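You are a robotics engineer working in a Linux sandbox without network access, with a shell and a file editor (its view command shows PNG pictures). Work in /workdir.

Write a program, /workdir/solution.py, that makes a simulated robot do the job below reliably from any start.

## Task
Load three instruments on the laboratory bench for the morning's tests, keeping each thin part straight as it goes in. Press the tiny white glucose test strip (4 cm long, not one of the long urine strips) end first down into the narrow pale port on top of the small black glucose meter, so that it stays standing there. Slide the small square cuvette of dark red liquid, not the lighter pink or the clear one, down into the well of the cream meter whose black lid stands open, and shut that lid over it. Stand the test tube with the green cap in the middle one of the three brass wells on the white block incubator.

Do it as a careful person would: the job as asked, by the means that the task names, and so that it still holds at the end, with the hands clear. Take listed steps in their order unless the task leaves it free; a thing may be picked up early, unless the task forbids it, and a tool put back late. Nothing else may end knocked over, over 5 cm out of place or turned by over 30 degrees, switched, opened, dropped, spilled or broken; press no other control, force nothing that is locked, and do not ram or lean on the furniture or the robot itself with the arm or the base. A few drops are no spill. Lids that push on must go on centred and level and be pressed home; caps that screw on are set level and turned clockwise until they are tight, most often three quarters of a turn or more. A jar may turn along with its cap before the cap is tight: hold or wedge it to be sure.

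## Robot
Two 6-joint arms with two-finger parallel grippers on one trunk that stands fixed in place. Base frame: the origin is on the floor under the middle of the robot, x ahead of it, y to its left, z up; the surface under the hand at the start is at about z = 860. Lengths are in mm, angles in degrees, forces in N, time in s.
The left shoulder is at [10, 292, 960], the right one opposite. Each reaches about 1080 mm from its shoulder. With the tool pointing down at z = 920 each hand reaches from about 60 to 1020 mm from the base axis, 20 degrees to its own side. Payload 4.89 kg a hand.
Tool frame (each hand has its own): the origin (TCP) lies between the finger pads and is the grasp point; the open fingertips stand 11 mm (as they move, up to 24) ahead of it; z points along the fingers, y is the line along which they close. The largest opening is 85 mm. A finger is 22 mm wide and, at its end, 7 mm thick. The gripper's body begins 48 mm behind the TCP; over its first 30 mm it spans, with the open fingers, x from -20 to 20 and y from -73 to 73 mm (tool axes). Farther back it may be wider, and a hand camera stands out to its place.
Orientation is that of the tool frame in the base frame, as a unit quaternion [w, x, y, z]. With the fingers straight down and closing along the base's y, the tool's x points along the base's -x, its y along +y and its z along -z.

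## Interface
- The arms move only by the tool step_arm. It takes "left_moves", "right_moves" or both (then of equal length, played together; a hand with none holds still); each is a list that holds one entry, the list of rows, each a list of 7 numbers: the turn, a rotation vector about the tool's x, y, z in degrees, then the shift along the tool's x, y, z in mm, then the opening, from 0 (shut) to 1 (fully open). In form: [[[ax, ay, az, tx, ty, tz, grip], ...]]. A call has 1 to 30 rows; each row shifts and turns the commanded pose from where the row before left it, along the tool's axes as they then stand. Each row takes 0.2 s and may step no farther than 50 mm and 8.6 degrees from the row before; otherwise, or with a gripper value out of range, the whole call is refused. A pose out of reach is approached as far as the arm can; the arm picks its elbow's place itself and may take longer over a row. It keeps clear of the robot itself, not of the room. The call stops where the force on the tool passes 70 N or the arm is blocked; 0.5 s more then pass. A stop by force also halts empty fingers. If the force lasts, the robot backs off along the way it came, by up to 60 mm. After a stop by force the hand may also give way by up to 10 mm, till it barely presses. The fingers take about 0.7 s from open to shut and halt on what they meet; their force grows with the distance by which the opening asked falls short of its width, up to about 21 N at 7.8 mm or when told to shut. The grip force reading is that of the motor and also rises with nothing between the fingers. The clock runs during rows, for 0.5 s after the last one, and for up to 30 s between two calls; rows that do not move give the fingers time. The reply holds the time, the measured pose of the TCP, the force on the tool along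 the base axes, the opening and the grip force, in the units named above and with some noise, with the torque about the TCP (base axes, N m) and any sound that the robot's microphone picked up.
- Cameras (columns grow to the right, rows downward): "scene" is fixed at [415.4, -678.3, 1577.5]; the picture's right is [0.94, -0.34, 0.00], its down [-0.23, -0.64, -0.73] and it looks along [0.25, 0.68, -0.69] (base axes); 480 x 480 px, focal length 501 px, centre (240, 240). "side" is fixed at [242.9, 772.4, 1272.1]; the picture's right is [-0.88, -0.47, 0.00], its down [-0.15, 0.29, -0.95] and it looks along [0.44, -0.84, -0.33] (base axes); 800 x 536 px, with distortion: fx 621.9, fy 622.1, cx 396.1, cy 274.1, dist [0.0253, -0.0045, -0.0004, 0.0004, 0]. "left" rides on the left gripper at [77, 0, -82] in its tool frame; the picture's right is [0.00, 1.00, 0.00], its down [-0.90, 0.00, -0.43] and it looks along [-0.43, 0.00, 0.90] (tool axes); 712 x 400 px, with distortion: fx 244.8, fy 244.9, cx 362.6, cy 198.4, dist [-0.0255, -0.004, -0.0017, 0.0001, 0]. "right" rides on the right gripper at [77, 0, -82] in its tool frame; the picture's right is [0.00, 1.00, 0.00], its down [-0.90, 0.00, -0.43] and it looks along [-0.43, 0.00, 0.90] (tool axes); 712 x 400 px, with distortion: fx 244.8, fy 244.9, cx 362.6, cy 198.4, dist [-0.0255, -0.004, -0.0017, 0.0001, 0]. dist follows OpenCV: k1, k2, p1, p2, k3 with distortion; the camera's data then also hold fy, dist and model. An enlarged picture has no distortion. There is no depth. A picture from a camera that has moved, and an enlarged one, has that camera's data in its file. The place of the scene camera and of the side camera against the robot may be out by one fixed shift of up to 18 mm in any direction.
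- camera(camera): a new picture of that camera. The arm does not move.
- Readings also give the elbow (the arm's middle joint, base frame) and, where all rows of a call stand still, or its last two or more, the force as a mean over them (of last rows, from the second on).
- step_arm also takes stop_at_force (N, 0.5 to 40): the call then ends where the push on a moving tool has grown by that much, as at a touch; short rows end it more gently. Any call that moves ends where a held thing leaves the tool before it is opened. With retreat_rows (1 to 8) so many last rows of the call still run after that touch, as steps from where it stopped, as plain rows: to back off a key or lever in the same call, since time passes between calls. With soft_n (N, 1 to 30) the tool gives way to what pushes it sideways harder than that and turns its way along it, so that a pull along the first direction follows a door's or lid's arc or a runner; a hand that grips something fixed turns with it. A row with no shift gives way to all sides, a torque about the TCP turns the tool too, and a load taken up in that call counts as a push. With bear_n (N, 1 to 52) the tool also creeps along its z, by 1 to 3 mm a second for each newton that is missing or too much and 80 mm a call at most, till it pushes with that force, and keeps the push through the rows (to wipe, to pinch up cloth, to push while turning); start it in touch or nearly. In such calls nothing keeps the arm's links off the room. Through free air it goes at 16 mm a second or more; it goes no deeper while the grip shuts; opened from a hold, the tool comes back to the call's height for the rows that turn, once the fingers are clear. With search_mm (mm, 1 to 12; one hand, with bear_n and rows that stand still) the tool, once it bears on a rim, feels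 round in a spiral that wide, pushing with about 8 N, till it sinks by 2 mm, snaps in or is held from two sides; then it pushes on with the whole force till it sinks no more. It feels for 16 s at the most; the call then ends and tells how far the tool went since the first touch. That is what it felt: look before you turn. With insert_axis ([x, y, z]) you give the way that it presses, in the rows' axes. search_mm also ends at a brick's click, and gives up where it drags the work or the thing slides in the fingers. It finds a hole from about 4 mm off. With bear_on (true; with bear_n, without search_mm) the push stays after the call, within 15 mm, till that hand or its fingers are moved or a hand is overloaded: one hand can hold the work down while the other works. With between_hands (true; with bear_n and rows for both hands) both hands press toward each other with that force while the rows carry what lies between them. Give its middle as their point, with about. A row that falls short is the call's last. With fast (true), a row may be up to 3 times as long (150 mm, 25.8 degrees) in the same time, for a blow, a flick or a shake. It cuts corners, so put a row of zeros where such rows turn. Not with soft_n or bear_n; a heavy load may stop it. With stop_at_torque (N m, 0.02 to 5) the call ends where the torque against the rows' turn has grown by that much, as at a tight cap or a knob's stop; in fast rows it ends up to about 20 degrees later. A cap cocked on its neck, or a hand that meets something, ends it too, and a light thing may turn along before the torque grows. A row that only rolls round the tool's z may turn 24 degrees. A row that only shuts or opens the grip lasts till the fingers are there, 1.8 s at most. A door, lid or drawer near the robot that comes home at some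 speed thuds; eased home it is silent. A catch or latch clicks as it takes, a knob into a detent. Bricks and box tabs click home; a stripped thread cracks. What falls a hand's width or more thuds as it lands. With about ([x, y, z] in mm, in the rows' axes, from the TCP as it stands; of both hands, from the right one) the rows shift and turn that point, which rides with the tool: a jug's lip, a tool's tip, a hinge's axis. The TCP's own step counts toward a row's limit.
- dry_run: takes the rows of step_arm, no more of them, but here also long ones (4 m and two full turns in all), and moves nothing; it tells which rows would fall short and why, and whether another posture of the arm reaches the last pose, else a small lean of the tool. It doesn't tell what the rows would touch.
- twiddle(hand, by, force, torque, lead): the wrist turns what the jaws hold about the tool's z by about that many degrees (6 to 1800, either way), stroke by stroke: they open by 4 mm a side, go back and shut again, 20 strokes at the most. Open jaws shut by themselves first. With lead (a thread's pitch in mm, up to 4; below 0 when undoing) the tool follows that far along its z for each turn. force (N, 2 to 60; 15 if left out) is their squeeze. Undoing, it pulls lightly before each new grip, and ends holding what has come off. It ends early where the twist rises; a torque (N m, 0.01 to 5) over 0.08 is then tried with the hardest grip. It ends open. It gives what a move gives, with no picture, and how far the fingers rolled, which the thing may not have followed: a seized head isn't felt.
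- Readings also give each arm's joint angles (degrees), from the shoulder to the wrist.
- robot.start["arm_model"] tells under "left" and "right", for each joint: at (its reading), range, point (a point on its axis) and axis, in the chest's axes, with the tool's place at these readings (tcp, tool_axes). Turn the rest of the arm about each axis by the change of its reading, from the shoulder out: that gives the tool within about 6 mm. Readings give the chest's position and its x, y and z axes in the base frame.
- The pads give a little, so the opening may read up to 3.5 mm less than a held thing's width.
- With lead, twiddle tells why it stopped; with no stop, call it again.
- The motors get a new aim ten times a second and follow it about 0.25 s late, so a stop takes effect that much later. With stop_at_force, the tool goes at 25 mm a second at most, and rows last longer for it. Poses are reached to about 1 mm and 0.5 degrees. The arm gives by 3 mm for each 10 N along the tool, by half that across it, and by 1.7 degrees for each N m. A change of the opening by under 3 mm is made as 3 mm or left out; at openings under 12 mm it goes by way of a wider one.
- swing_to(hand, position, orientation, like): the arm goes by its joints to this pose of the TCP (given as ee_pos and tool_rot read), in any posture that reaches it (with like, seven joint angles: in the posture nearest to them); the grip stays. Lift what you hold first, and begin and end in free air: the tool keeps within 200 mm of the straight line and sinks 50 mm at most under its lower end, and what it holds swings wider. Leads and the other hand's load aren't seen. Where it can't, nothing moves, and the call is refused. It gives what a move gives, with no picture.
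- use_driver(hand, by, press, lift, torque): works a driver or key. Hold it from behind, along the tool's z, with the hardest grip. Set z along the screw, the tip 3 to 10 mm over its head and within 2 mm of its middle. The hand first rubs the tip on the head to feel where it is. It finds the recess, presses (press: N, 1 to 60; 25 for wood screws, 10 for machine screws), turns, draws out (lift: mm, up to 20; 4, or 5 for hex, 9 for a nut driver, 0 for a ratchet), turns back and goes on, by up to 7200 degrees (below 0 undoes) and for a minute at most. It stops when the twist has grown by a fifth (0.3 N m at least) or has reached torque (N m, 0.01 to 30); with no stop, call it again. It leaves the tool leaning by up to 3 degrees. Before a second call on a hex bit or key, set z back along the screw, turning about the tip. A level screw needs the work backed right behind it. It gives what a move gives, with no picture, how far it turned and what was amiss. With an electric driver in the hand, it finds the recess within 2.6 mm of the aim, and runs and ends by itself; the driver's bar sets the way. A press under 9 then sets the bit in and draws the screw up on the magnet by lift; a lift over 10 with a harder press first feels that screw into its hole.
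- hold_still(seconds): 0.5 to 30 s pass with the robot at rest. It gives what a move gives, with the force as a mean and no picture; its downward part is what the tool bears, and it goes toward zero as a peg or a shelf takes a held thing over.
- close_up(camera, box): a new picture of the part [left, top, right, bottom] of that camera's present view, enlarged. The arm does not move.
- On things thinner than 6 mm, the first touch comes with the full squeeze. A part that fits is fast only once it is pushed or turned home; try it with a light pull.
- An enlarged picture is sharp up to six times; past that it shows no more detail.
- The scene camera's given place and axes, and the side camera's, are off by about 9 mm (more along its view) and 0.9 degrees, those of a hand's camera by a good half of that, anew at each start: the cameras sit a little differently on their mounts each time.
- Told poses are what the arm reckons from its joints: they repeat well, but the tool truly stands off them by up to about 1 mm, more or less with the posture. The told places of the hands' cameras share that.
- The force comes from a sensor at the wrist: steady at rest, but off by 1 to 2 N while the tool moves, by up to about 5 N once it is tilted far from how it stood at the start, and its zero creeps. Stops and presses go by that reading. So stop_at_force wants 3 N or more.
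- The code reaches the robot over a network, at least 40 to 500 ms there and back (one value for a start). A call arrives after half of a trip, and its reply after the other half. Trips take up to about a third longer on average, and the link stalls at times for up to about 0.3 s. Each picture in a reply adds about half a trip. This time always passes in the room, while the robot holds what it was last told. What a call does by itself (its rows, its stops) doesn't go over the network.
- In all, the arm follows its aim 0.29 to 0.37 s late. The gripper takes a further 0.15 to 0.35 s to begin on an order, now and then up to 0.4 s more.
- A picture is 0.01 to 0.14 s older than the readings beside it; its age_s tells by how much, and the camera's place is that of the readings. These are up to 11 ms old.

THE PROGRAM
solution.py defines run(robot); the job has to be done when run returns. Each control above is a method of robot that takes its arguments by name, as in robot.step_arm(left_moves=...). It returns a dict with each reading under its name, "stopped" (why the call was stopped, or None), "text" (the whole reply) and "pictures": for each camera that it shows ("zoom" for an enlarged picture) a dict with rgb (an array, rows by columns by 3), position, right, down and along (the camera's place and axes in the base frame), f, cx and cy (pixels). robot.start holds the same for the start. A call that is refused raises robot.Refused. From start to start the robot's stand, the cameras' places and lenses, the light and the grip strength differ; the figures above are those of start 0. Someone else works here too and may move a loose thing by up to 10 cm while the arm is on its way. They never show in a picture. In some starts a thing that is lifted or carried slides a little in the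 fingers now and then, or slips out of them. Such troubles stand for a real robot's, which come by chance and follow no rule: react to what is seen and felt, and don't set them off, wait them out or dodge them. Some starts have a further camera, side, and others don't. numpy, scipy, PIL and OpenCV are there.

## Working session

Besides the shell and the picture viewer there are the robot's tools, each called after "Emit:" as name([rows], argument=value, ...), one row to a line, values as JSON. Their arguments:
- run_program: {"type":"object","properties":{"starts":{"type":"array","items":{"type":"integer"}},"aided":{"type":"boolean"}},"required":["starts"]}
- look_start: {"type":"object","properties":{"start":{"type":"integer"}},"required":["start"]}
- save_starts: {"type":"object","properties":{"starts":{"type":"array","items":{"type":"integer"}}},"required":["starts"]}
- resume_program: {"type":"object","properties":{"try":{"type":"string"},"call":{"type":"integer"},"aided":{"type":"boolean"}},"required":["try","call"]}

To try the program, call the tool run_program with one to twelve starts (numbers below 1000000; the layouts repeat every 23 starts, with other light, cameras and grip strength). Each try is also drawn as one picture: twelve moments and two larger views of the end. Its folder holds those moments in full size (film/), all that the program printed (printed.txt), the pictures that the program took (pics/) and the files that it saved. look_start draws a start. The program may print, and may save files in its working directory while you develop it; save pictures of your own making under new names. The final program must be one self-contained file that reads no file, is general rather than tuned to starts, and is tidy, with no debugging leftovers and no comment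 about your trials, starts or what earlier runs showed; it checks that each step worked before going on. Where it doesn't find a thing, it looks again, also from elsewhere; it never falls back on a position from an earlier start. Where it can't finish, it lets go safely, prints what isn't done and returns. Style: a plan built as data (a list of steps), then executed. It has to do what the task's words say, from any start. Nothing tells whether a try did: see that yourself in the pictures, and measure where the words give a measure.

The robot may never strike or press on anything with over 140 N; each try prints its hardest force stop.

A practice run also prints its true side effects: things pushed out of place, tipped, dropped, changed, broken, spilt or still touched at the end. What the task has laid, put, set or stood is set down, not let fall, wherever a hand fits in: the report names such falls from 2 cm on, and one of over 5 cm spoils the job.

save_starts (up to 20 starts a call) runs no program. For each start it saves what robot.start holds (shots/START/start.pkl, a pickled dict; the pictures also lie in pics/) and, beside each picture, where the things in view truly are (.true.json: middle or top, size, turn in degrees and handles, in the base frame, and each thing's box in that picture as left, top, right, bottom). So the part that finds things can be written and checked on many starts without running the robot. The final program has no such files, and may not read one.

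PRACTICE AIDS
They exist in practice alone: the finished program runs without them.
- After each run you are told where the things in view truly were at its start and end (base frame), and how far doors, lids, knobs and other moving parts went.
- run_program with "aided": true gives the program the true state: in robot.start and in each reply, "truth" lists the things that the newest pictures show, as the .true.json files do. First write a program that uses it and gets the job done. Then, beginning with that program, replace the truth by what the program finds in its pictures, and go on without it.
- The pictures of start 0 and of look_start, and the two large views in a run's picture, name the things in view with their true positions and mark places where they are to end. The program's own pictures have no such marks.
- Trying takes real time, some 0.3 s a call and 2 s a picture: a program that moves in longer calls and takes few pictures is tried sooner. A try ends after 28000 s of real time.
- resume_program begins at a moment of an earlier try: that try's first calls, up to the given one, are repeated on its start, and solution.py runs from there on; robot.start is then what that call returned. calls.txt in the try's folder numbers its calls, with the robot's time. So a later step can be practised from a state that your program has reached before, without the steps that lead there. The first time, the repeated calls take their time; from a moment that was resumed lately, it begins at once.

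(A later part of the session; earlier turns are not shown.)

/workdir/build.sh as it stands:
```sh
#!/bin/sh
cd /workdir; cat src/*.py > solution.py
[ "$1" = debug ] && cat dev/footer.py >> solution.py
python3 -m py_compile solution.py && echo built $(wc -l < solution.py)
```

```bash
cd /workdir && cat src/e*.py src/f*.py
```

```text
# ---------------------------------------------------------------- finding and measuring

UPRIGHT = (8, 8, 4, 0.01, 0.01, 12)  # how far a thing at rest may be from a guess
GOOD_FIT = 0.6
GOOD_LIKENESS = 0.55


def recognise(views, thing, guess, freedom=UPRIGHT):
    """The thing's pose, if both its outline and its own colours are there near the guess."""
    found = fit(views, thing.parts, guess, freedom)
    if found.quality > GOOD_FIT and all(likeness(view, thing.core, found.pose) > GOOD_LIKENESS for view in views):
        return found.pose
    return None


def glance(arm, thing, guess, freedom):
    """Looks for the thing near the guess without moving."""
    return recognise([arm.close_up(thing.parts + thing.core, guess)], thing, guess, freedom)


def spot(arm, wide, thing):
    """Yields the poses that the thing seems to have in the wide view, each checked in a close-up."""
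    probes = thing.core + thing.surroundings
    for height in thing.heights:
        for guess in sightings(wide, probes, BENCH + height, thing.headings):
            view = arm.close_up(thing.parts + probes, guess)
            place = recognise([view], thing, guess, (8, 8, 3 if len(thing.heights) > 1 else 0.3, 0.01, 0.01, 8))
            if place is not None and likeness(view, probes, place) > GOOD_LIKENESS:
                yield place


def guesses(arm, thing):
    """Yields where the thing may be, and as what: where it was last seen, then what each station shows."""
    last = arm.places.pop(thing, arm.partner.places.get(thing))
    if last is not None:
        yield thing, last
    for station in thing.stations:
        arm.travel(station)
        wide = arm.picture()
        sighted = ((form, place) for form in (thing, *thing.fallen) for place in spot(arm, wide, form)
                   if form is thing or place[0, 3] < UPRIGHT_TOOL_X)
        yield from islice(sighted, 1)


def measure(arm, thing, guess):
    """The thing's pose from close-ups taken at its looks; the arm ends at the last of them."""
    views, place = [], None
    for look in thing.looks:
        arm.travel(facing(guess) @ look)
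        views.append(arm.close_up(thing.parts + thing.core, guess))
        place = recognise(views, thing, guess)
        if place is None:
            break
    return place


def locate(arm, thing):
    """Finds and measures the thing; gives the form in which it was found, standing or fallen."""
    for form, guess in guesses(arm, thing):
        place = measure(arm, form, guess)
        if place is not None and distance(place, guess) + angle(place, guess) / 2 > 6:
            place = measure(arm, form, place)
        if place is not None:
            arm.places[form] = place
            return form
    raise Missing(f'{thing.name} was not found')


def approach(arm, holder):
    """Goes to the holder's last look and checks its pose from there; if it has moved, locates it anew."""
    if holder in arm.places:
        known = arm.places[holder]
        arm.travel(known @ holder.looks[-1])
        now = glance(arm, holder, known, (8, 8, 0.001, 0.001, 0.001, 3))
        if now is not None and distance(now, known) < 1.5:
            arm.places[holder] = shift(*(now - known)[:3, 3] / 2) @ known
            return arm.places[holder]
    return arm.places[locate(arm, holder)]


def measure_load(arm):
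    """Follows up how the held item has moved in the fingers."""
    grip, in_hand = arm.load.item.grip, arm.load.in_hand
    found = fit([arm.hand_close_up(grip.parts, in_hand)], grip.parts, in_hand, grip.freedom)
    if found.quality > GOOD_FIT:
        arm.load = arm.load._replace(in_hand=found.pose)


def seated(arm, item, holder):
    """Whether the item stands on the holder's floor."""
    place = arm.places.get(holder, arm.partner.places.get(holder))
    if place is None:
        return False
    arm.travel(place @ item.looks[-1])
    now = glance(arm, item, place, (1, 1, 6, 1, 1, 1))
    if now is None or np.linalg.norm((now - place)[:2, 3]) > 5:
        return False
    arm.places[item] = now
    return now[2, 3] - place[2, 3] < 4


def lid_angle(arm, well):
    """How far the lid stands open, from its outline."""
    arm.travel(well @ LID_LOOK)
    swept = [Part(apply(turn(y=tilt), LID[0].points), 'dark') for tilt in (0, 45, LID_STOP)]
    view = arm.close_up(swept, well @ HINGE, margin=5)
    best = max((fit([view], LID, well @ HINGE @ turn(y=tilt), (0.7, 0.7, 0.7, 0.01, 6, 0.3), reach=0)
                for tilt in range(0, LID_STOP + 1, 5)), key=lambda found: found.quality)
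    if best.quality < GOOD_FIT:
        raise Setback('the lid was not made out')
    return rotation_vector(inverse(well) @ best.pose)[1]


# ---------------------------------------------------------------- taking hold

def grasp(arm, item, place):
    """Comes down over the item along its axis and shuts the fingers on it."""
    goal = place @ item.grip.tool
    arm.go(place @ shift(z=30) @ item.grip.tool)
    arm.go(goal, step=10, rest=2, stop_at_force=5)
    if likeness(arm.close_up(item.parts, place), item.core, place) < GOOD_LIKENESS:
        raise Setback(f'{item.name} is not between the fingers')
    error = inverse(goal) @ arm.pose
    held_at = item.grip.tool @ pose(error[:3, 3] * (1, 0, 1), rotation_vector(error) * (0, 1, 0))
    arm.set_jaws(0)
    if not item.grip.width[0] < arm.opening < item.grip.width[1]:
        raise Setback(f'the fingers did not close on {item.name}')
    arm.load = Load(item, item, inverse(held_at))


def pinch(arm, item, form):
    """Pinches a fallen item near its foot, with the fingertips on what it lies on, and lifts it."""
    place = arm.places.pop(form)
    held_at = form.grip.tool @ turn(z=0 if facing(place) is place else 180)
    goal = place @ held_at
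    arm.set_jaws(form.grip.opening)
    arm.go(shift(z=110) @ goal)
    arm.go(shift(z=6) @ goal, step=10, stop_at_force=4)
    arm.move(shift(z=-8) @ goal, step=1, guided=True, stop_at_force=3)
    arm.set_jaws(0)
    for taken in item.fallen:
        if taken.grip.width[0] < arm.opening < taken.grip.width[1]:
            arm.load = Load(item, taken, inverse(held_at))
            arm.go(shift(z=120) @ arm.aim, step=12)
            return
    raise Setback(f'the fingers did not close on {form.name}')


def hand_over(giver):
    """Holds a pinched item out, and has the other hand take it by its top."""
    taker, (item, taken, in_hand) = giver.partner, giver.load
    giver.travel(giver.own_side(OFFERED) @ inverse(in_hand))
    offered = giver.pose @ in_hand @ taken.item_pose
    place = min((offered @ turn(z=yaw) for yaw in item.symmetry),
                key=lambda side: angle(side @ item.grip.tool, hand(20)))
    taker.set_jaws(item.grip.opening)
    taker.travel(place @ shift(z=140) @ item.grip.tool)
    taker.go(place @ item.looks[-1], rest=2)
    place = glance(taker, item, place, (1.5, 1.5, 1.5, 0.5, 0.5, 0.5))
    if place is None:
        raise Setback(f'{item.name} is not seen in the {giver.side} hand')
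    grasp(taker, item, place)
    let_go(giver)
    giver.go(giver.aim @ shift(z=-70), step=20)
    withdraw(giver)


# ---------------------------------------------------------------- putting in

def foot_height(arm, place):
    """How far the held item's foot is above the floor of the holder at this place."""
    return (inverse(place) @ arm.pose @ arm.load.in_hand)[2, 3]


def lower_into(arm, place, depth):
    """Lowers the held item gently down the hole's axis; tells whether it went in."""
    home = place @ inverse(arm.load.in_hand)
    for height in (9, 4):
        if not arm.move(shift(z=depth + height) @ home, step=8, stop_at_force=4):
            return False
    return arm.move(shift(z=depth - 7) @ home, step=2, guided=True, stop_at_force=3.5)


def learn_from_touch(arm, place, depth):
    """The camera gives only the line of sight to the item's foot; resting on the rim tells where on it."""
    in_hand = arm.load.in_hand
    sight = in_hand[:3, 3] - arm.mount[:3, 3]
    too_high = foot_height(arm, place) - depth
    if abs(too_high) < 6:
        arm.load = arm.load._replace(in_hand=shift(*(sight * too_high / -(arm.pose[2, :3] @ sight))) @ in_hand)


def feel_into(arm, place, depth):
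    """With the held item on the rim, feels round for the hole; tells whether it went in."""
    down = [float(value) for value in arm.pose[:3, :3].T @ (0, 0, -1)]
    arm.play([np.zeros(6)] * 2, bear_n=4, search_mm=4, insert_axis=down)
    arm.aim = arm.pose
    return foot_height(arm, place) < depth - 5


def press_home(arm, place):
    arm.move(shift(z=-foot_height(arm, place) - 6) @ arm.aim, step=2, guided=True, stop_at_force=6)


def let_go(arm):
    grip, arm.load = arm.load.taken.grip, None
    arm.set_jaws(grip.opening)


# ---------------------------------------------------------------- steps

def calibrate(arm):
    """Finds how the camera really sits on the hand, from the open fingers' outlines."""
    arm.set_jaws(FULL_OPENING)
    for station in OVER_BARE_BENCH:
        arm.travel(arm.own_side(station))
        both = arm.hand_close_up(FINGERS, pose(), margin=20)
        starts = [shift(*(depth * arm.mount[:3, 2])) for depth in (0, -7, 7, -14, 14, -21, 21)]
        found = max((fit([both], FINGERS, start, (8, 8, 8, 2, 2, 2), reach=15) for start in starts),
                    key=lambda rough: rough.quality)
        views = [arm.hand_close_up(FINGERS[side::2], found.pose, margin=4) for side in (0, 1)]
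        found = fit(views, FINGERS, found.pose, (8, 8, 8, 2, 2, 2), reach=0)
        if found.quality > 0.85:
            arm.mount = inverse(found.pose) @ arm.mount
            return
    raise Setback('the camera does not make out the fingers')


def find(arm, holder):
    """Measures the holder, unless its place is known."""
    if holder not in arm.places:
        locate(arm, holder)


def pick(arm, item):
    """Draws the item straight up out of its stand. A fallen one ends in the other hand."""
    if not arm.load:
        arm.set_jaws(item.grip.opening)
        form = locate(arm, item)
        if form is item:
            grasp(arm, item, arm.places[item])
            arm.go(shift(z=item.depth + 35) @ arm.aim, step=8, rest=0)
        else:
            pinch(arm, item, form)
    if arm.load.taken is not item:
        hand_over(arm)


def insert(arm, item, holder):
    """Slides the held item down to the floor of the holder and lets go of it there."""
    for tries in range(4):
        place = approach(arm, holder)
        measure_load(arm)
        if lower_into(arm, place, holder.depth):
            break
        learn_from_touch(arm, place, holder.depth)
        if tries and feel_into(arm, place, holder.depth):
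            break
        arm.go(shift(z=15) @ arm.aim, step=5)
    else:
        locate(arm, holder)
        raise Setback(f'{item.name} did not go into {holder.name}')
    press_home(arm, place)
    let_go(arm)
    arm.go(shift(z=30) @ arm.aim, step=12)


def confirm_seated(arm, item, holder):
    if not seated(arm, item, holder):
        raise Setback(f'{item.name} is not seated in {holder.name}')


def shut_lid(arm):
    """Takes the lid by the sides of its tab, leads it down along its arc and presses it home."""
    arm.set_jaws(LID_TAB_OPENING)
    well = approach(arm, WELL)
    start = lid_angle(arm, well)
    if start < LID_SHUT:
        return
    start = LID_STOP if start > LID_STOP - 6 else start

    def at(tilt, stretch=1.0):
        return well @ shift(*apply(HINGE @ turn(y=tilt), stretch * LID_TAB)) @ LID_HAND

    def felt_stretch():
        held = inverse(well @ HINGE) @ arm.pose @ inverse(LID_HAND)
        return np.clip(np.linalg.norm(held[:3, 3]) / np.linalg.norm(LID_TAB), 0.93, 1.07)

    arm.go(at(start) @ shift(z=-25), rest=0)
    arm.go(at(start), step=6, stop_at_force=5)
    arm.set_jaws(0)
    if not LID_TAB_WIDTH[0] < arm.opening < LID_TAB_WIDTH[1]:
        raise Setback("the fingers did not close on the lid's tab")
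    for tilt in np.linspace(start, min(start, 7), int(start // 8) + 2)[1:]:
        arm.go(at(tilt, felt_stretch()), step=5, rest=0, guided=True, stop_at_force=35)
    arm.move(at(-3, felt_stretch()), step=0.8, guided=True, stop_at_force=12)
    arm.set_jaws(LID_TAB_OPENING)
    arm.go(arm.aim @ shift(z=-30), step=15, rest=0)


def confirm_shut(arm):
    if lid_angle(arm, arm.places[WELL]) > LID_SHUT:
        raise Setback('the lid is not shut')


def withdraw(arm):
    """Takes the hand clear of the instruments and of the other arm."""
    if distance(arm.aim, arm.own_side(PARKED)) > 10:
        arm.travel(arm.own_side(PARKED))


def back_off(arm):
    """Frees the hand after a setback; what it holds stays in it."""
    if arm.load:
        arm.move(shift(z=np.clip(1100 - arm.aim[2, 3], 0, 40)) @ arm.aim, step=10)
    elif distance(arm.aim, arm.own_side(PARKED)) > 10:
        arm.set_jaws(max(30, arm.opening + 15) if arm.jaws == 0 else arm.jaws * FULL_OPENING)
        arm.move(arm.aim @ shift(z=-40), step=10)


def put_down(arm):
    """Stands what the hand still holds back where it was taken from, or sets it on the bare bench."""
    if arm.load:
        taken = arm.load.taken
        place, depth = (arm.places[taken], taken.depth) if taken in arm.places else (arm.own_side(BARE_SPOT), 0)
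        arm.travel(shift(z=depth + 30) @ place @ inverse(arm.load.in_hand))
        if not lower_into(arm, place, depth) and depth:
            feel_into(arm, place, depth)
        press_home(arm, place)
        let_go(arm)
        arm.go(shift(z=50) @ arm.aim, step=12)


# ---------------------------------------------------------------- the plan

# A step is an action and what it acts on. After a setback a job's steps are begun again,
# unless `done` finds that the job has come right all the same.
Job = namedtuple('Job', 'name side steps needs done', defaults=[None, None])

ATTEMPTS = 8
SEARCHES = 2


def loading(name, side, item, holder):
    steps = [(find, holder), (pick, item), (insert, item, holder), (confirm_seated, item, holder)]
    return Job(name, side, steps, f'check the {side} camera', (seated, item, holder))


PLAN = [
    Job('check the left camera', 'left', [(calibrate,)]),
    Job('check the right camera', 'right', [(calibrate,)]),
    loading('press the strip into the glucose meter', 'right', STRIP, PORT),
    loading('slide the cuvette into its meter', 'right', CUVETTE, WELL),
    Job('shut the lid', 'right', [(shut_lid,), (confirm_shut,)], 'slide the cuvette into its meter'),
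    loading('stand the tube in the incubator', 'left', TUBE, BRASS_WELL),
    Job('take the hands clear', 'left', [(withdraw,)]),
]


def attempt(job, arm, again):
    """Runs the job's steps in turn, each with the arm that then holds the item."""
    arm = arm.partner if arm.partner.load else arm
    withdraw(arm.partner)
    if again and job.done and not arm.load and job.done[0](arm, *job.done[1:]):
        return
    for action, *things in job.steps:
        arm = arm.partner if arm.partner.load else arm
        action(arm, *things)


def carry_out(robot, job, arm):
    """Tries the job till it is done; gives what stopped it, or None."""
    troubles = []
    while len(troubles) < ATTEMPTS and sum(isinstance(trouble, Missing) for trouble in troubles) < SEARCHES:
        try:
            if troubles:
                back_off(arm.partner)
                back_off(arm)
            attempt(job, arm, again=bool(troubles))
            return None
        except (Setback, robot.Refused) as trouble:
            print(f'Setback: {trouble}.')
            troubles.append(trouble)
    for action, either in product((back_off, put_down), (arm.partner, arm)):
        with suppress(Setback, robot.Refused):
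            action(either)
    return troubles[-1]


def run(robot):
    left, right = Arm(robot, 'left'), Arm(robot, 'right')
    left.partner, right.partner = right, left
    undone = {}
    for job in PLAN:
        trouble = (f'could not {job.needs}' if job.needs in undone
                   else carry_out(robot, job, left if job.side == 'left' else right))
        if trouble:
            undone[job.name] = trouble
    for name, reason in undone.items():
        print(f'Not done: {name} ({reason}).')
    if not undone:
        print('All three instruments are loaded and the lid is shut.')
```

```bash
cd /workdir && cat dev/footer.py dev/sum.py dev/resume.py dev/mk.sh dev/t_lie.py dev/lib.py dev/fits.py
```

```text
# ---- development logger
import pickle as _pk, sys as _sys
_LOG = []; _TXT = open('dev.txt', 'w'); _S = {}
_TRUE = {'the fallen strip': ('glucose strip', 0), 'the fallen cuvette': ('sample cuvette', 0), 'the fallen tube': ('reagent tube', 0), STRIP.name: ('glucose strip', -20), PORT.name: ('glucose meter strip port', 0), CUVETTE.name: ('sample cuvette', -23), WELL.name: ('haemoglobin meter cuvette well', 0), TUBE.name: ('reagent tube', -50), BRASS_WELL.name: ('block incubator middle well', 0)}
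np.set_printoptions(precision=2, suppress=True, linewidth=200)
def _say(*a): print('%6.1f' % _S.get('clock', 0), *a, file=_TXT, flush=True)
def _vec(T): return np.r_[T[:3, 3], rotation_vector(T)]
def _true(name):
    n, dz = _TRUE[name]
    for t in _S.get('truth') or []:
        if t['name'] == n: return np.array(t.get('centre', t.get('top'))) + [0, 0, dz], t.get('tilt'), t.get('yaw')
    return np.zeros(3), None, None
class _Robot:
    def __init__(s, r): s.r = r; s.start = r.start; s.Refused = r.Refused; s.n = 0
    def __getattr__(s, k):
        def call(**kw):
            rep = getattr(s.r, k)(**kw); s.n += 1
            _S['truth'] = rep.get('truth') or _S.get('truth'); _S['clock'] = rep.get('clock', _S.get('clock', 0))
            if k == 'step_arm':
                h = 'left' if 'left_moves' in kw else 'right'
                _S['F'] = rep[h + '_ft_force']
                snd = [l for l in rep['text'].split('\n') if 'heard' in l]
                if rep['stopped'] or snd: _say('   call', s.n, 'STOP', (rep['stopped'] or '')[:110], rep[h + '_ee_pos'], rep[h + '_ft_force'], rep[h + '_opening'], snd)
            return rep
        return call
_fit = fit
def fit(views, parts, guess, freedom, reach=6.0):
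    f = _fit(views, parts, guess, freedom, reach)
    if not (parts is LID and _S['fit'][0][0] is views[0] and _S['fit'][4].quality >= f.quality): _S['fit'] = (views, parts, guess, freedom, f)
    return f
def _keep(tag):
    views, parts, guess, freedom, f = _S['fit']
    _LOG.append(dict(tag=tag, guess=guess, freedom=freedom, pose=f.pose, quality=f.quality, truth=_S.get('truth'), clock=_S.get('clock'), views=[(v.raw, v.place) for v in views]))
    return '#%d' % (len(_LOG) - 1)
_vi = View.__init__
def _vinit(s, picture, place): _vi(s, picture, place); s.raw = picture
View.__init__ = _vinit
_rec = recognise
def recognise(views, thing, guess, *a):
    p = _rec(views, thing, guess, *a); f = _S['fit'][4]; t = _true(thing.name)
    _S['thing'] = thing; where = f.pose if thing.item_pose is None else f.pose @ thing.item_pose @ shift(z=-_TRUE[{'strip': STRIP, 'cuvette': CUVETTE, 'tube': TUBE}[thing.name.split()[-1]].name][1])
    _say(_keep(thing.name + ('2' if thing is STRIP.fallen[1] else '')), _sys._getframe(1).f_code.co_name[:7], thing.name[-12:], len(views), 'OK' if p is not None else 'no', 'q %.2f' % f.quality, 'like', np.array([likeness(v, thing.core, f.pose) for v in views]), 'err', where[:3, 3] - t[0], 'yaw %.1f' % _vec(f.pose)[5])
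    return p
_ml = measure_load
def measure_load(arm):
    old = arm.load.in_hand; _ml(arm); f = _S['fit'][4]; t = _true(arm.load.item.name)
    _say(_keep('load ' + arm.load.item.name), 'load q %.2f' % f.quality, 'moved', _vec(inverse(old) @ f.pose), 'err', (arm.pose @ f.pose)[:3, 3] - t[0], 'tilt', t[1], 'open', arm.opening)
_la = lid_angle
def lid_angle(arm, well):
    try: a = None; a = _la(arm, well); return a
    finally: _say(_keep('lid'), 'lid', a)
_li = lower_into
def lower_into(arm, place, depth):
    r = _li(arm, place, depth); _say('lower', r, (inverse(place) @ arm.pose @ arm.load.in_hand)[:3, 3]); return r
_play = Arm.play; _TR = open('trace.txt', 'w')
def _p(s, rows, **o):
    aim = s.aim
    try: return _play(s, rows, **o)
    finally: print('%6.1f' % _S['clock'], s.robot.n, _sys._getframe(2).f_code.co_name, len(rows), 'aim', aim[:3, 3], 'off', s.pose[:3, 3] - aim[:3, 3], _vec(inverse(aim) @ s.pose)[3:], 'F', _S['F'], 'open', s.opening, o, file=_TR, flush=True)
Arm.play = _p
_fi = feel_into
def feel_into(arm, place, depth):
    r = _fi(arm, place, depth); _say('feel', r, (inverse(place) @ arm.pose @ arm.load.in_hand)[:3, 3]); return r
_run = run
def run(robot):
    try: _run(_Robot(robot))
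    finally: _pk.dump(_LOG, open('fits.pkl', 'wb'))
import sys,glob,re
for d in sorted(glob.glob(f'/workdir/runs/{sys.argv[1]}_start*'),key=lambda d:int(d.split('start')[1])):
    L=open(d+'/dev.txt').read().split('\n'); out=[]
    for l in L:
        if 'left the tool' in l: out.append('SLIP'+re.search(r'\[.*?\]',l).group(0))
        elif 'blocked' in l or 'heard' in l: out.append(l[:7]+l[l.find('STOP'):][:150])
        elif ' lower ' in l: out.append('L'+l.split('lower ')[1][0])
        elif ' feel ' in l: out.append('F'+l.split('feel ')[1][0])
        elif ' no q' in l: out.append('no:'+l.split()[1]+l.split(' no q')[0][-10:].replace(' ',''))
        elif ' load q' in l:
            m=re.search(r'q (\S+) moved \[(.*?)\]',l); out.append('ld(%s,%.1f)'%(m.group(1),float(m.group(2).split()[2])))
        elif ' lid ' in l: out.append('lid'+l.split('lid ')[1][:4])
    print(d.split('/')[-1],' '.join(out))

def resume_arm(robot, side, jaws=None):
    r = _Robot(robot)
    r.start = dict(robot.start, pictures=r.camera(camera=side)['pictures'])
    a = Arm(r, side)
    a.partner = a
    a.jaws = a.opening / 85 if jaws is None else jaws
    return a
def truth(arm, name):
    for c in (arm.side, 'scene'):
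        for t in arm.robot.camera(camera=c)['truth']:
            if t['name'] == name: return t
def brief(t): return t and (t['centre'], t['yaw'], t['tilt'], t['foot_top_z'])
#!/bin/sh
cd /workdir; cat src/*.py dev/footer.py dev/resume.py $1 > solution.py; python3 -m py_compile solution.py
from lib import *
import json
def load(p):
    d=json.load(open(p[:-4]+'.json')); d['rgb']=cv2.imread(p)[...,::-1]; return View(d,told_pose(d))
ims=[]
for p,ths in (('019_start23/pics/053_right.png',STRIP.fallen),('016_start23/pics/095_right.png',CUVETTE.fallen),('019_start23/pics/056_zoom.png',STRIP.fallen)):
    v=load('/workdir/runs/'+p)
    for th in ths:
        for h in th.heights[:2]:
            t=time.time(); S=sightings(v,th.core+th.surroundings,BENCH+h,th.headings); print(p,h,'%.1fs'%(time.time()-t),[vec(s)[[0,1,5]] for s in S])
            if 'zoom' in p and S:
                f=fit([v],th.parts,S[0],(8,8,3,.01,.01,8)); print(f.quality,vec(f.pose)); ims.append(draw(v,th.parts,f.pose,probes=th.core+th.surroundings)[40:340,250:450])
mont(ims,'/workdir/pics/m.png',4,1.5)
import pickle, glob, sys, time
sys.path.insert(0,'/workdir/dev')
from mont import mont
exec(''.join(open(f).read() for f in sorted(glob.glob('/workdir/src/*.py'))))
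np.set_printoptions(precision=2, suppress=True, linewidth=200)
_c={}
def log(run):
    if run not in _c: _c[run]={e['name']:e for e in pickle.load(open(f'/workdir/runs/{run}/log.pkl','rb'))}
    return _c[run]
def tru(e,n):
    t=[t for t in e['truth'] if t['name']==n][0]; return np.array(t.get('centre',t.get('top')))
def vec(T): return np.r_[T[:3,3],rotation_vector(T)]
def told(p):
    T=np.eye(4); T[:3]=np.column_stack([p[k] for k in('right','down','along','position')]); T[:3,:3]=Rotation.from_matrix(T[:3,:3]).as_matrix(); return T
def fview(run,name):
    e=log(run)[name]; s=int(run.split('start')[1]); return View(e['pic'],told(e['pic'])@np.load(f'/workdir/dev/fm_{e["hand"][0]}{s}.npy'))
def draw(view,parts,placed,col=(255,255,0),im=None,probes=()):
    if im is None: im=np.clip(view.rgb[...,::-1]*170,0,255).astype(np.uint8).copy()
    for l in outlines([view],parts,placed):
        for p in view.project(apply(placed,l.points)): cv2.circle(im,tuple(int(v) for v in p*16),12,col,-1,cv2.LINE_AA,4)
    for pr in probes:
        for p in view.project(apply(placed,pr.points)): cv2.circle(im,tuple(int(v) for v in p),3,(0,255,0) if pr.wanted else (0,0,255),1)
    return im
TRUE={STRIP.name:('glucose strip',-20),PORT.name:('glucose meter strip port',0),CUVETTE.name:('sample cuvette',-23),WELL.name:('haemoglobin meter cuvette well',0),TUBE.name:('reagent tube',-50),BRASS_WELL.name:('block incubator middle well',0)}
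def place(e,th): n,dz=TRUE[th.name]; return tru(e,n)+[0,0,dz]
from lib import *
# fits.py run cols scale idx...
TH={t.name:t for t in(STRIP,PORT,CUVETTE,WELL,TUBE,BRASS_WELL,STRIP.fallen[0],LYING_TUBE,LYING_CUVETTE)}; TH['the fallen strip2']=STRIP.fallen[1]
ims=[]
for a in sys.argv[3:]:
    run,idx=a.split(':'); F=pickle.load(open(f'/workdir/runs/{run}/fits.pkl','rb'))
    for i in idx.split(','):
        e=F[int(i)]; tag=e['tag']
        if tag in TH: parts,pr=TH[tag].parts,TH[tag].core+TH[tag].surroundings
        elif tag=='lid': parts,pr=LID,()
        elif tag.startswith('load'): parts,pr={STRIP.name:STRIP_GRIP,CUVETTE.name:CUVETTE_GRIP,TUBE.name:TUBE_GRIP}[tag[5:]].parts,()
        else: parts,pr=e.get('parts',[]),e.get('probes',())
        for raw,pl in e['views']:
            v=View(raw,pl); im=draw(v,parts,e['pose'],probes=pr); cv2.putText(im,'#%s '%i+' '.join('%.2f'%agreement(v,p,apply(e['pose'],p.points)) for p in pr),(5,22),0,.7,(0,0,255),2); ims.append(im)
mont(ims,'/workdir/pics/m.png',int(sys.argv[1]),float(sys.argv[2]))
```

```bash
cd /workdir && ./build.sh debug && cp -r src dev/src_v2a
```

```text
built 1133
```

Emit:
run_program(starts=[1,18,19], aided=true)

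```text
start 1: the program ran to its end; ended at 269 s after 214 calls; force stops 0; side effects: none; picture: runs/021_start1/film.png
truly, at the start (base frame, mm): glucose strip middle [640.0, -430.0, 884.0], turned -90.0 degrees; glucose meter strip port top [560.0, -470.0, 920.0], turned -90.0 degrees; sample cuvette middle [560.0, -110.0, 888.0], turned -90.0 degrees; haemoglobin meter cuvette well top [855.0, -130.0, 932.0], turned -90.0 degrees; haemoglobin meter lid middle [936.0, -130.0, 977.0], turned to 95.0 degrees (shut 0.0, open 95.0); reagent tube middle [550.0, 400.0, 915.0], turned -90.0 degrees; block incubator middle well top [855.0, 100.0, 948.0], turned -90.0 degrees; blood tube middle [530.0, 150.0, 915.0], turned -90.0 degrees; blood tube middle [570.0, 110.0, 915.0], turned -90.0 degrees; blood tube middle [530.0, 230.0, 915.0], turned -90.0 degrees; blood tube middle [570.0, 190.0, 915.0], turned -90.0 degrees; sponge middle [550.0, -280.0, 876.0]; sample rack middle [550.0, 170.0, 885.0], turned -90.0 degrees; sealed specimen pot middle [848.0, -291.0, 1357.0], turned -86.0 degrees; sealed specimen pot middle [848.0, -377.0, 1357.0], turned -85.0 degrees; glucose meter middle [545.0, -470.0, 897.0], turned -90.0 degrees
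truly, at the end (base frame, mm): glucose strip middle [560.0, -469.0, 940.0], turned -90.0 degrees; glucose meter strip port top [560.0, -470.0, 920.0], turned -90.0 degrees; sample cuvette middle [560.0, -110.0, 888.0], turned -90.0 degrees; haemoglobin meter cuvette well top [855.0, -130.0, 932.0], turned -90.0 degrees; haemoglobin meter lid middle [936.0, -130.0, 977.0], turned to 95.0 degrees (shut 0.0, open 95.0); reagent tube middle [854.0, 100.0, 998.0], turned -85.0 degrees; block incubator middle well top [855.0, 100.0, 948.0], turned -90.0 degrees; dropper cap middle [550.0, -560.0, 911.0], turned -90.0 degrees; balance tube middle [550.0, 440.0, 915.0], turned -90.0 degrees; control dropper middle [550.0, -560.0, 890.0], turned -90.0 degrees; glucose meter middle [545.0, -470.0, 897.0], turned -90.0 degrees; urine test strip middle [540.0, -715.0, 883.0], turned 0.0 degrees; microscope photo key middle [587.0, 760.0, 956.0], slid to -0.0 (shut 0.0, open 2.0); spore test vial middle [550.0, 360.0, 899.0], turned -90.0 degrees; urine test strip middle [540.0, -750.0, 883.0], turned 0.0 degrees; work rack middle [550.0, 380.0, 880.0], turned -90.0 degrees
truly, parts that move: haemoglobin meter lid turns from 0 (shut) to 95 (open) degrees: 95 at the start, 95 to 95 on the way, 95 at the end; microscope photo key slides from 0 (shut) to 2 (open) mm: -0 at the start, -0 to -0 on the way, -0 at the end; label printer print key slides from 0 (shut) to 2 (open) mm: -0 at the start, -0 to -0 on the way, -0 at the end; label printer power switch turns from 0 (shut) to 24 (open) degrees: -0 at the start, -0 to -0 on the way, -0 at the end; urine strip reader power switch turns from 0 (shut) to 24 (open) degrees: -0 at the start, -0 to -0 on the way, -0 at the end; urine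 strip reader start key slides from 0 (shut) to 2 (open) mm: -0 at the start, -0 to -0 on the way, -0 at the end; haemoglobin meter zero key slides from 0 (shut) to 2 (open) mm: -0 at the start, -0 to -0 on the way, -0 at the end; haemoglobin meter read key slides from 0 (shut) to 2 (open) mm: -0 at the start, -0 to -0 on the way, -0 at the end
Setback: the glucose strip slipped out of the fingers.
Setback: the cream meter's well was not found.
Setback: the cream meter's well was not found.
Not done: slide the cuvette into its meter (the cream meter's well was not found).
Not done: shut the lid (could not slide the cuvette into its meter).

start 18: the program ran to its end; ended at 219 s after 183 calls; force stops 0; side effects: none; picture: runs/021_start18/film.png
truly, at the start (base frame, mm): glucose strip middle [640.0, -380.0, 884.0], turned -90.0 degrees; glucose meter strip port top [560.0, -420.0, 920.0], turned -90.0 degrees; sample cuvette middle [560.0, -60.0, 888.0], turned -90.0 degrees; haemoglobin meter cuvette well top [855.0, -80.0, 932.0], turned -90.0 degrees; haemoglobin meter lid middle [936.0, -80.0, 977.0], turned to 95.0 degrees (shut 0.0, open 95.0); reagent tube middle [550.0, 450.0, 915.0], turned -90.0 degrees; block incubator middle well top [855.0, 150.0, 948.0], turned -90.0 degrees; blood tube middle [530.0, 200.0, 915.0], turned -90.0 degrees; blood tube middle [570.0, 160.0, 915.0], turned -90.0 degrees; blood tube middle [570.0, 240.0, 915.0], turned -90.0 degrees; blood tube middle [530.0, 280.0, 915.0], turned -90.0 degrees; sample rack middle [550.0, 220.0, 885.0], turned -90.0 degrees; centrifuge timer dial middle [658.0, 344.0, 932.0], turned to 0.0 degrees (shut 0.0, open 120.0); block incubator power switch middle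 [717.0, 205.0, 910.0], turned to -0.0 degrees (shut 0.0, open 24.0); block incubator heat dial middle [718.0, 108.0, 919.0], turned to 0.0 degrees (shut 0.0, open 90.0); sponge middle [550.0, -230.0, 876.0]
truly, at the end (base frame, mm): glucose strip middle [559.0, -419.0, 940.0], turned -90.0 degrees; glucose meter strip port top [560.0, -420.0, 920.0], turned -90.0 degrees; sample cuvette middle [560.0, -60.0, 888.0], turned -90.0 degrees; haemoglobin meter cuvette well top [855.0, -80.0, 932.0], turned -90.0 degrees; haemoglobin meter lid middle [936.0, -80.0, 977.0], turned to 95.0 degrees (shut 0.0, open 95.0); reagent tube middle [856.0, 150.0, 998.0], turned -93.0 degrees; block incubator middle well top [855.0, 150.0, 948.0], turned -90.0 degrees; balance tube middle [550.0, 490.0, 915.0], turned -90.0 degrees; dropper cap middle [550.0, -510.0, 911.0], turned -90.0 degrees; control dropper middle [550.0, -510.0, 890.0], turned -90.0 degrees; spore test vial middle [550.0, 410.0, 899.0], turned -90.0 degrees; urine test strip middle [540.0, -700.0, 883.0], turned 0.0 degrees; glucose meter middle [545.0, -420.0, 897.0], turned -90.0 degrees; work rack middle [550.0, 430.0, 880.0], turned -90.0 degrees; strip rest middle [540.0, -700.0, 871.0], turned -90.0 degrees; urine test strip middle [540.0, -735.0, 883.0], turned 0.0 degrees
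truly, parts that move: haemoglobin meter lid turns from 0 (shut) to 95 (open) degrees: 95 at the start, 95 to 95 on the way, 95 at the end; centrifuge timer dial turns from 0 (shut) to 120 (open) degrees: 0 at the start, 0 to 0 on the way, 0 at the end; block incubator power switch turns from 0 (shut) to 24 (open) degrees: -0 at the start, -0 to -0 on the way, -0 at the end; block incubator heat dial turns from 0 (shut) to 90 (open) degrees: 0 at the start, 0 to 0 on the way, 0 at the end; label printer power switch turns from 0 (shut) to 24 (open) degrees: -0 at the start, -0 to -0 on the way, -0 at the end; label printer print key slides from 0 (shut) to 2 (open) mm: -0 at the start, -0 to -0 on the way, -0 at the end; urine strip reader power switch turns from 0 (shut) to 24 (open) degrees: -0 at the start, -0 to -0 on the way, -0 at the end; urine strip reader start key slides from 0 (shut) to 2 (open) mm: -0 at the start, -0 to -0 on the way, -0 at the end
Setback: the cream meter's well was not found.
Setback: the cream meter's well was not found.
Not done: slide the cuvette into its meter (the cream meter's well was not found).
Not done: shut the lid (could not slide the cuvette into its meter).

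start 19: the program ran to its end; ended at 317 s after 241 calls; force stops 0; side effects: none; picture: runs/021_start19/film.png
truly, at the start (base frame, mm): glucose strip middle [640.0, -380.0, 884.0], turned -90.0 degrees; glucose meter strip port top [560.0, -420.0, 920.0], turned -90.0 degrees; sample cuvette middle [560.0, -60.0, 888.0], turned -90.0 degrees; haemoglobin meter cuvette well top [855.0, -80.0, 932.0], turned -90.0 degrees; haemoglobin meter lid middle [936.0, -80.0, 977.0], turned to 95.0 degrees (shut 0.0, open 95.0); reagent tube middle [550.0, 450.0, 915.0], turned -90.0 degrees; block incubator middle well top [855.0, 150.0, 948.0], turned -90.0 degrees; sponge middle [550.0, -230.0, 876.0]; control cuvette middle [560.0, -100.0, 888.0], turned -90.0 degrees; sealed specimen pot middle [848.0, -241.0, 1357.0], turned -86.0 degrees; glucose meter middle [545.0, -420.0, 897.0], turned -90.0 degrees; sealed specimen pot middle [848.0, -327.0, 1357.0], turned -85.0 degrees; strip canister middle [840.0, -165.0, 1382.0], turned -88.0 degrees; blood tube middle [530.0, 200.0, 915.0], turned -90.0 degrees; label printer print key middle [750.0, -350.0, 937.0], slid to -0.0 (shut 0.0, open 2.0); blood tube middle [570.0, 160.0, 915.0], turned -90.0 degrees
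truly, at the end (base frame, mm): glucose strip middle [560.0, -420.0, 940.0], turned -90.0 degrees; glucose meter strip port top [560.0, -420.0, 920.0], turned -90.0 degrees; sample cuvette middle [855.0, -81.0, 955.0], turned -90.0 degrees; haemoglobin meter cuvette well top [855.0, -80.0, 932.0], turned -90.0 degrees; haemoglobin meter lid middle [850.0, -80.0, 966.0], turned to -0.0 degrees (shut 0.0, open 95.0); reagent tube middle [855.0, 150.0, 998.0], turned -108.0 degrees; block incubator middle well top [855.0, 150.0, 948.0], turned -90.0 degrees; balance tube middle [550.0, 490.0, 915.0], turned -90.0 degrees; dropper cap middle [550.0, -510.0, 911.0], turned -90.0 degrees; control dropper middle [550.0, -510.0, 890.0], turned -90.0 degrees; urine test strip middle [540.0, -665.0, 883.0], turned 0.0 degrees; spore test vial middle [550.0, 410.0, 899.0], turned -90.0 degrees; urine test strip middle [540.0, -700.0, 883.0], turned 0.0 degrees; glucose meter middle [545.0, -420.0, 897.0], turned -90.0 degrees; work rack middle [550.0, 430.0, 880.0], turned -90.0 degrees; strip rest middle [540.0, -700.0, 871.0], turned -90.0 degrees
truly, parts that move: haemoglobin meter lid turns from 0 (shut) to 95 (open) degrees: 95 at the start, -0 to 95 on the way, -0 at the end; label printer print key slides from 0 (shut) to 2 (open) mm: -0 at the start, -0 to -0 on the way, -0 at the end; label printer power switch turns from 0 (shut) to 24 (open) degrees: -0 at the start, -0 to -0 on the way, -0 at the end; urine strip reader power switch turns from 0 (shut) to 24 (open) degrees: -0 at the start, -0 to -0 on the way, -0 at the end; urine strip reader start key slides from 0 (shut) to 2 (open) mm: -0 at the start, -0 to -0 on the way, -0 at the end; haemoglobin meter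 read key slides from 0 (shut) to 2 (open) mm: -0 at the start, -0 to -0 on the way, -0 at the end; haemoglobin meter zero key slides from 0 (shut) to 2 (open) mm: -0 at the start, -0 to -0 on the way, -0 at the end; haemoglobin meter power switch turns from 0 (shut) to 24 (open) degrees: -0 at the start, -0 to -0 on the way, -0 at the end
Setback: the glucose meter's port was not found.
All three instruments are loaded and the lid is shut.
```

```bash
cd /workdir; cat runs/021_start18/dev.txt | head -70; echo; head -30 runs/021_start19/dev.txt; sed -n '/^def spot/,/^def approach/p' dev/src_v1/e_steps.py
```

```text
  17.6 #0 spot meter's port 1 OK q 1.00 like [1.] err [-0.08  0.22 -0.01] yaw -0.2
  22.8 #1 measure meter's port 1 OK q 1.00 like [1.] err [-0.08 -0.48 -0.85] yaw 0.0
  24.6 #2 measure meter's port 2 OK q 0.60 like [1. 1.] err [-0.11 -0.49 -0.51] yaw -0.0
  31.3 #3 spot lucose strip 1 OK q 1.00 like [1.] err [-0.04  0.06 -0.  ] yaw -2.0
  36.3 #4 measure lucose strip 1 OK q 1.00 like [1.] err [-0.18 -0.82 -1.45] yaw -0.0
  41.0 #5 measure lucose strip 2 OK q 0.97 like [1. 1.] err [-0.11 -0.8  -1.59] yaw 0.5
  51.3 #6 glance meter's port 1 OK q 0.99 like [1.] err [-0.02 -0.26 -0.51] yaw 0.0
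  51.3 #7 load q 1.00 moved [ 0.04 -0.    1.02  0.    0.   -0.  ] err [ 0.23 -0.67 -0.31] tilt 0 open 1.6
  56.2    call 43 STOP stopped in row 5 (right hand): the force on the tool changed by as much as was asked; the commanded pose now l [560.3, -420.8, 976.6] [-0.1, 0.7, 1.0] 1.6 []
  56.2 lower False [ 0.29 -0.33 13.76]
  59.0 #8 glance meter's port 1 OK q 1.00 like [1.] err [ 0.04 -0.49 -0.51] yaw -0.0
  59.0 #9 load q 1.00 moved [-0.   -0.    0.04 -0.    0.    0.  ] err [ 0.55 -0.03 -0.13] tilt 0 open 1.6
  64.0    call 50 STOP stopped in row 5 (right hand): the force on the tool changed by as much as was asked; the commanded pose now l [560.2, -420.6, 976.6] [-0.3, 1.0, 0.9] 1.6 []
  64.0 lower False [ 0.25  0.07 14.04]
  69.0    call 51 STOP stopped in row 2 (right hand): it sank and bears again, or is held from two sides; the commanded pose is now t [559.6, -420.0, 962.6] [0.1, 0.3, 0.4] 1.6 []
  69.0 feel True [-0.35  0.65  0.  ]
  70.3    call 52 STOP stopped in row 4 (right hand): the force on the tool changed by as much as was asked; the commanded pose now l [559.6, -420.0, 962.6] [0.2, 0.2, 0.1] 1.6 []
  74.6 #10 glance lucose strip 1 OK q 1.00 like [1.] err [ 0.69 -1.25 -2.04] yaw -0.5
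  80.5 #11 spot meter's well 1 OK q 0.90 like [1.] err [-0.46 -0.31 -0.06] yaw 0.0
  83.7 #12 measure meter's well 1 OK q 1.00 like [1.] err [ 0.44 -0.02 -0.43] yaw 0.1
  85.4 #13 measure meter's well 2 no q 0.51 like [1. 1.] err [ 0.12  0.09 -0.4 ] yaw 0.2
  89.8 #14 spot meter's well 1 OK q 0.90 like [1.] err [ 0.13  0.06 -0.04] yaw 0.1
  93.3 #15 measure meter's well 1 OK q 1.00 like [1.] err [ 0.32 -0.1  -0.49] yaw 0.1
  95.0 #16 measure meter's well 2 OK q 0.90 like [1. 1.] err [ 0.14 -0.05 -0.44] yaw 0.1
  97.5 #17 measure meter's well 3 no q 0.57 like [1. 1. 1.] err [-0.01  0.04 -0.34] yaw 0.1
 103.2 #18 spot meter's well 1 OK q 1.00 like [1.] err [-0.01  0.01 -0.07] yaw 0.1
 109.1 #19 measure meter's well 1 OK q 1.00 like [1.] err [ 0.21 -0.01 -0.37] yaw 0.1
 110.8 #20 measure meter's well 2 OK q 0.88 like [1. 1.] err [-0.15 -0.03 -0.24] yaw 0.1
 113.3 #21 measure meter's well 3 no q 0.38 like [1. 1. 1.] err [-0.16 -0.07 -0.43] yaw -0.0
 117.2 #22 spot meter's well 1 no q 0.31 like [0.72] err [-167.4  -157.13   -0.01] yaw -40.2
 117.2 #23 spot meter's well 1 no q 0.24 like [1.] err [-16.12 -10.11   0.01] yaw -34.0
 117.2 #24 spot meter's well 1 no q 0.22 like [1.] err [-19.26  10.95   0.01] yaw 40.1
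 117.2 #25 spot meter's well 1 no q 0.53 like [0.98] err [-160.96 -207.95    0.01] yaw 12.2
 124.0 #26 spot meter's well 1 OK q 0.90 like [1.] err [-0.3  -0.44 -0.06] yaw 0.0
 127.2 #27 measure meter's well 1 OK q 1.00 like [1.] err [ 0.25  0.14 -0.38] yaw 0.0
 128.9 #28 measure meter's well 2 no q 0.49 like [1. 1.] err [ 0.06  0.15 -0.31] yaw 0.1
 133.3 #29 spot meter's well 1 OK q 0.90 like [1.] err [ 0.28  0.23 -0.05] yaw 0.1
 136.8 #30 measure meter's well 1 OK q 1.00 like [1.] err [ 0.38 -0.03 -0.41] yaw 0.1
 138.4 #31 measure meter's well 2 no q 0.43 like [1. 1.] err [-0.02 -0.05 -0.22] yaw 0.0
 143.4 #32 spot meter's well 1 OK q 1.00 like [1.] err [-0.24 -0.33 -0.09] yaw 0.2
 148.2 #33 measure meter's well 1 OK q 1.00 like [1.] err [ 0.32  0.07 -0.24] yaw 0.2
 149.9 #34 measure meter's well 2 no q 0.50 like [1. 1.] err [-0.03  0.15 -0.22] yaw 0.2
 153.5 #35 spot meter's well 1 no q 0.36 like [0.78] err [-167.06 -154.23   -0.04] yaw -34.9
 153.5 #36 spot meter's well 1 no q 0.32 like [1.] err [-12.59  -0.39  -0.03] yaw -1.2
 153.5 #37 spot meter's well 1 no q 0.43 like [1.] err [-161.19 -206.39    0.03] yaw 10.3
 153.5 #38 spot meter's well 1 no q 0.51 like [1.] err [-2.47 -3.3   0.03] yaw -7.9
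 167.4 #39 spot e brass well 1 OK q 1.00 like [1.] err [ 0.51 -1.12 -0.46] yaw -0.8
 169.4 #40 measure e brass well 1 OK q 0.99 like [1.] err [ 0.37 -0.63  0.22] yaw -0.7
 172.0 #41 measure e brass well 2 OK q 0.96 like [1. 1.] err [ 0.71 -0.5  -0.21] yaw -0.5
 178.4 #42 spot -capped tube 1 OK q 1.00 like [1.] err [ 0.84 -0.34  0.04] yaw 2.4
 181.2 #43 measure -capped tube 1 OK q 1.00 like [1.] err [-0.27 -0.72  0.32] yaw -0.4
 183.1 #44 measure -capped tube 2 OK q 0.77 like [1. 1.] err [ 0.61 -0.18 -0.62] yaw 3.0
 185.9 #45 measure -capped tube 3 OK q 0.75 like [1. 1. 1.] err [ 0.57 -0.2  -0.79] yaw 3.0
 199.6 #46 glance e brass well 1 OK q 0.96 like [1.] err [ 0.45 -0.38 -0.21] yaw -0.6
 199.6 #47 load q 0.94 moved [ 0.08  0.13 -0.28 -0.07 -0.38  0.  ] err [ 0.48  0.04 -1.05] tilt 0 open 15.7
 204.7 lower True [-0.63 -0.3  30.1 ]
 209.3    call 177 STOP stopped in row 20 (left hand): the force on the tool changed by as much as was asked; the commanded pose now l [850.4, 149.3, 1042.9] [1.1, -0.8, 1.1] 15.7 []
 213.7 #48 glance -capped tube 1 OK q 0.99 like [1.] err [-1.07 -0.53 -0.66] yaw -0.6

  19.2 #0 spot meter's port 1 OK q 1.00 like [1.] err [-0.38  0.53 -0.  ] yaw -0.1
  24.9 #1 measure meter's port 1 OK q 1.00 like [1.] err [-0.26  0.09 -0.93] yaw 0.1
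  26.9 #2 measure meter's port 2 no q 0.57 like [1. 1.] err [-0.43  0.09 -0.4 ] yaw 0.1
  32.0 #3 spot meter's port 1 no q 0.15 like [1.] err [237.83 592.33   0.  ] yaw 12.5
  32.0 #4 spot meter's port 1 no q 0.12 like [1.] err [247.91 613.63   0.03] yaw -2.7
  32.0 #5 spot meter's port 1 no q 0.17 like [1.] err [-1.68  1.25  0.01] yaw -37.4
  32.0 #6 spot meter's port 1 no q 0.31 like [0.5] err [179.2  501.33  -0.  ] yaw 35.6
  36.4 #7 spot meter's port 1 no q 0.01 like [1.] err [ 352.91 -170.62    0.  ] yaw -0.4
  36.4 #8 spot meter's port 1 no q 0.08 like [1.] err [ 359.58 -142.09    0.02] yaw -2.9
  36.4 #9 spot meter's port 1 no q 0.01 like [1.] err [ 349.39 -201.8    -0.  ] yaw 0.1
  36.4 #10 spot meter's port 1 OK q 0.99 like [1.] err [0.16 0.38 0.02] yaw 0.0
  41.0 #11 spot meter's port 1 no q 0.09 like [1.] err [ 353.78 -159.85    0.01] yaw 1.0
  41.0 #12 spot meter's port 1 no q 0.03 like [1.] err [ 353.38 -114.91    0.01] yaw 0.3
  41.0 #13 spot meter's port 1 no q 0.01 like [0.5] err [346.81 -93.06  -0.  ] yaw 0.0
  41.0 #14 spot meter's port 1 no q 0.35 like [1.] err [ 355.38 -232.12    0.01] yaw -7.2
  46.8 #15 spot meter's port 1 no q 0.32 like [0.75] err [232.7  569.33  -0.02] yaw 36.4
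  46.8 #16 spot meter's port 1 no q 0.11 like [1.] err [238.46 608.15   0.01] yaw -1.6
  46.8 #17 spot meter's port 1 no q 0.44 like [1.] err [319.69 281.33   0.02] yaw -16.2
  46.8 #18 spot meter's port 1 no q 0.29 like [0.89] err [288.76 293.16  -0.  ] yaw -21.9
  52.3 #19 spot meter's port 1 OK q 0.88 like [1.] err [-0.97  0.59 -0.03] yaw 0.4
  58.1 #20 measure meter's port 1 OK q 1.00 like [1.] err [-0.13  0.03 -0.74] yaw 0.1
  60.0 #21 measure meter's port 2 no q 0.48 like [1. 1.] err [-0.11  0.04 -0.77] yaw 0.1
  65.1 #22 spot meter's port 1 no q 0.37 like [1.] err [0.16 2.56 0.  ] yaw -33.8
  65.1 #23 spot meter's port 1 no q 0.17 like [0.5] err [ 8.72 46.02  0.01] yaw 13.8
  65.1 #24 spot meter's port 1 no q 0.25 like [0.75] err [ 34.36 215.56  -0.  ] yaw 43.5
  65.1 #25 spot meter's port 1 no q 0.25 like [0.33] err [-22.56  18.33   0.01] yaw 2.1
  73.1 #26 spot meter's port 1 OK q 1.00 like [1.] err [-0.28  0.72 -0.  ] yaw -0.0
  78.7 #27 measure meter's port 1 OK q 1.00 like [1.] err [-0.17  0.17 -0.85] yaw 0.1
  80.7 #28 measure meter's port 2 no q 0.49 like [1. 1.] err [-0.35  0.16 -0.58] yaw 0.1
  85.8 #29 spot meter's port 1 no q 0.15 like [1.] err [237.51 589.55  -0.  ] yaw 14.0
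def spot(arm, thing):
    """Looks for the thing anywhere in the camera's view without moving."""
    probes = thing.core + thing.surroundings
    for guess in sightings(arm.picture(), probes, BENCH + thing.height):
        view = arm.close_up(thing.parts + probes, guess)
        place = recognise([view], thing, guess, (8, 8, 0.3, 0.01, 0.01, 8))
        if place is not None and likeness(view, probes, place) > GOOD_LIKENESS:
            return place
    return None


def measure(arm, thing, guess):
    """The thing's pose from close-ups taken at its looks; the arm ends at the last of them."""
    views = []
    for look in thing.looks:
        arm.travel(guess @ look)
        views.append(arm.close_up(thing.parts + thing.core, guess))
        place = recognise(views, thing, guess)
        if place is None:
            return None
    return place


def search(arm, thing):
    """Yields poses that the thing seems to have, looking from one station after another."""
    for station in thing.stations:
        arm.travel(arm.own_side(station))
        place = spot(arm, thing)
        if place is not None:
            yield place


def locate(arm, places, thing):
    """Measures the thing where it was last seen; if it is gone from there, searches for it."""
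    for guess in chain([places.pop(thing.name)] if thing.name in places else [], search(arm, thing)):
        place = measure(arm, thing, guess)
        if place is not None and distance(place, guess) + angle(place, guess) / 2 > 6:
            place = measure(arm, thing, place)
        if place is not None:
            places[thing.name] = place
            return place
    raise Setback(f'{thing.name} was not found')


def approach(arm, places, thing):
```

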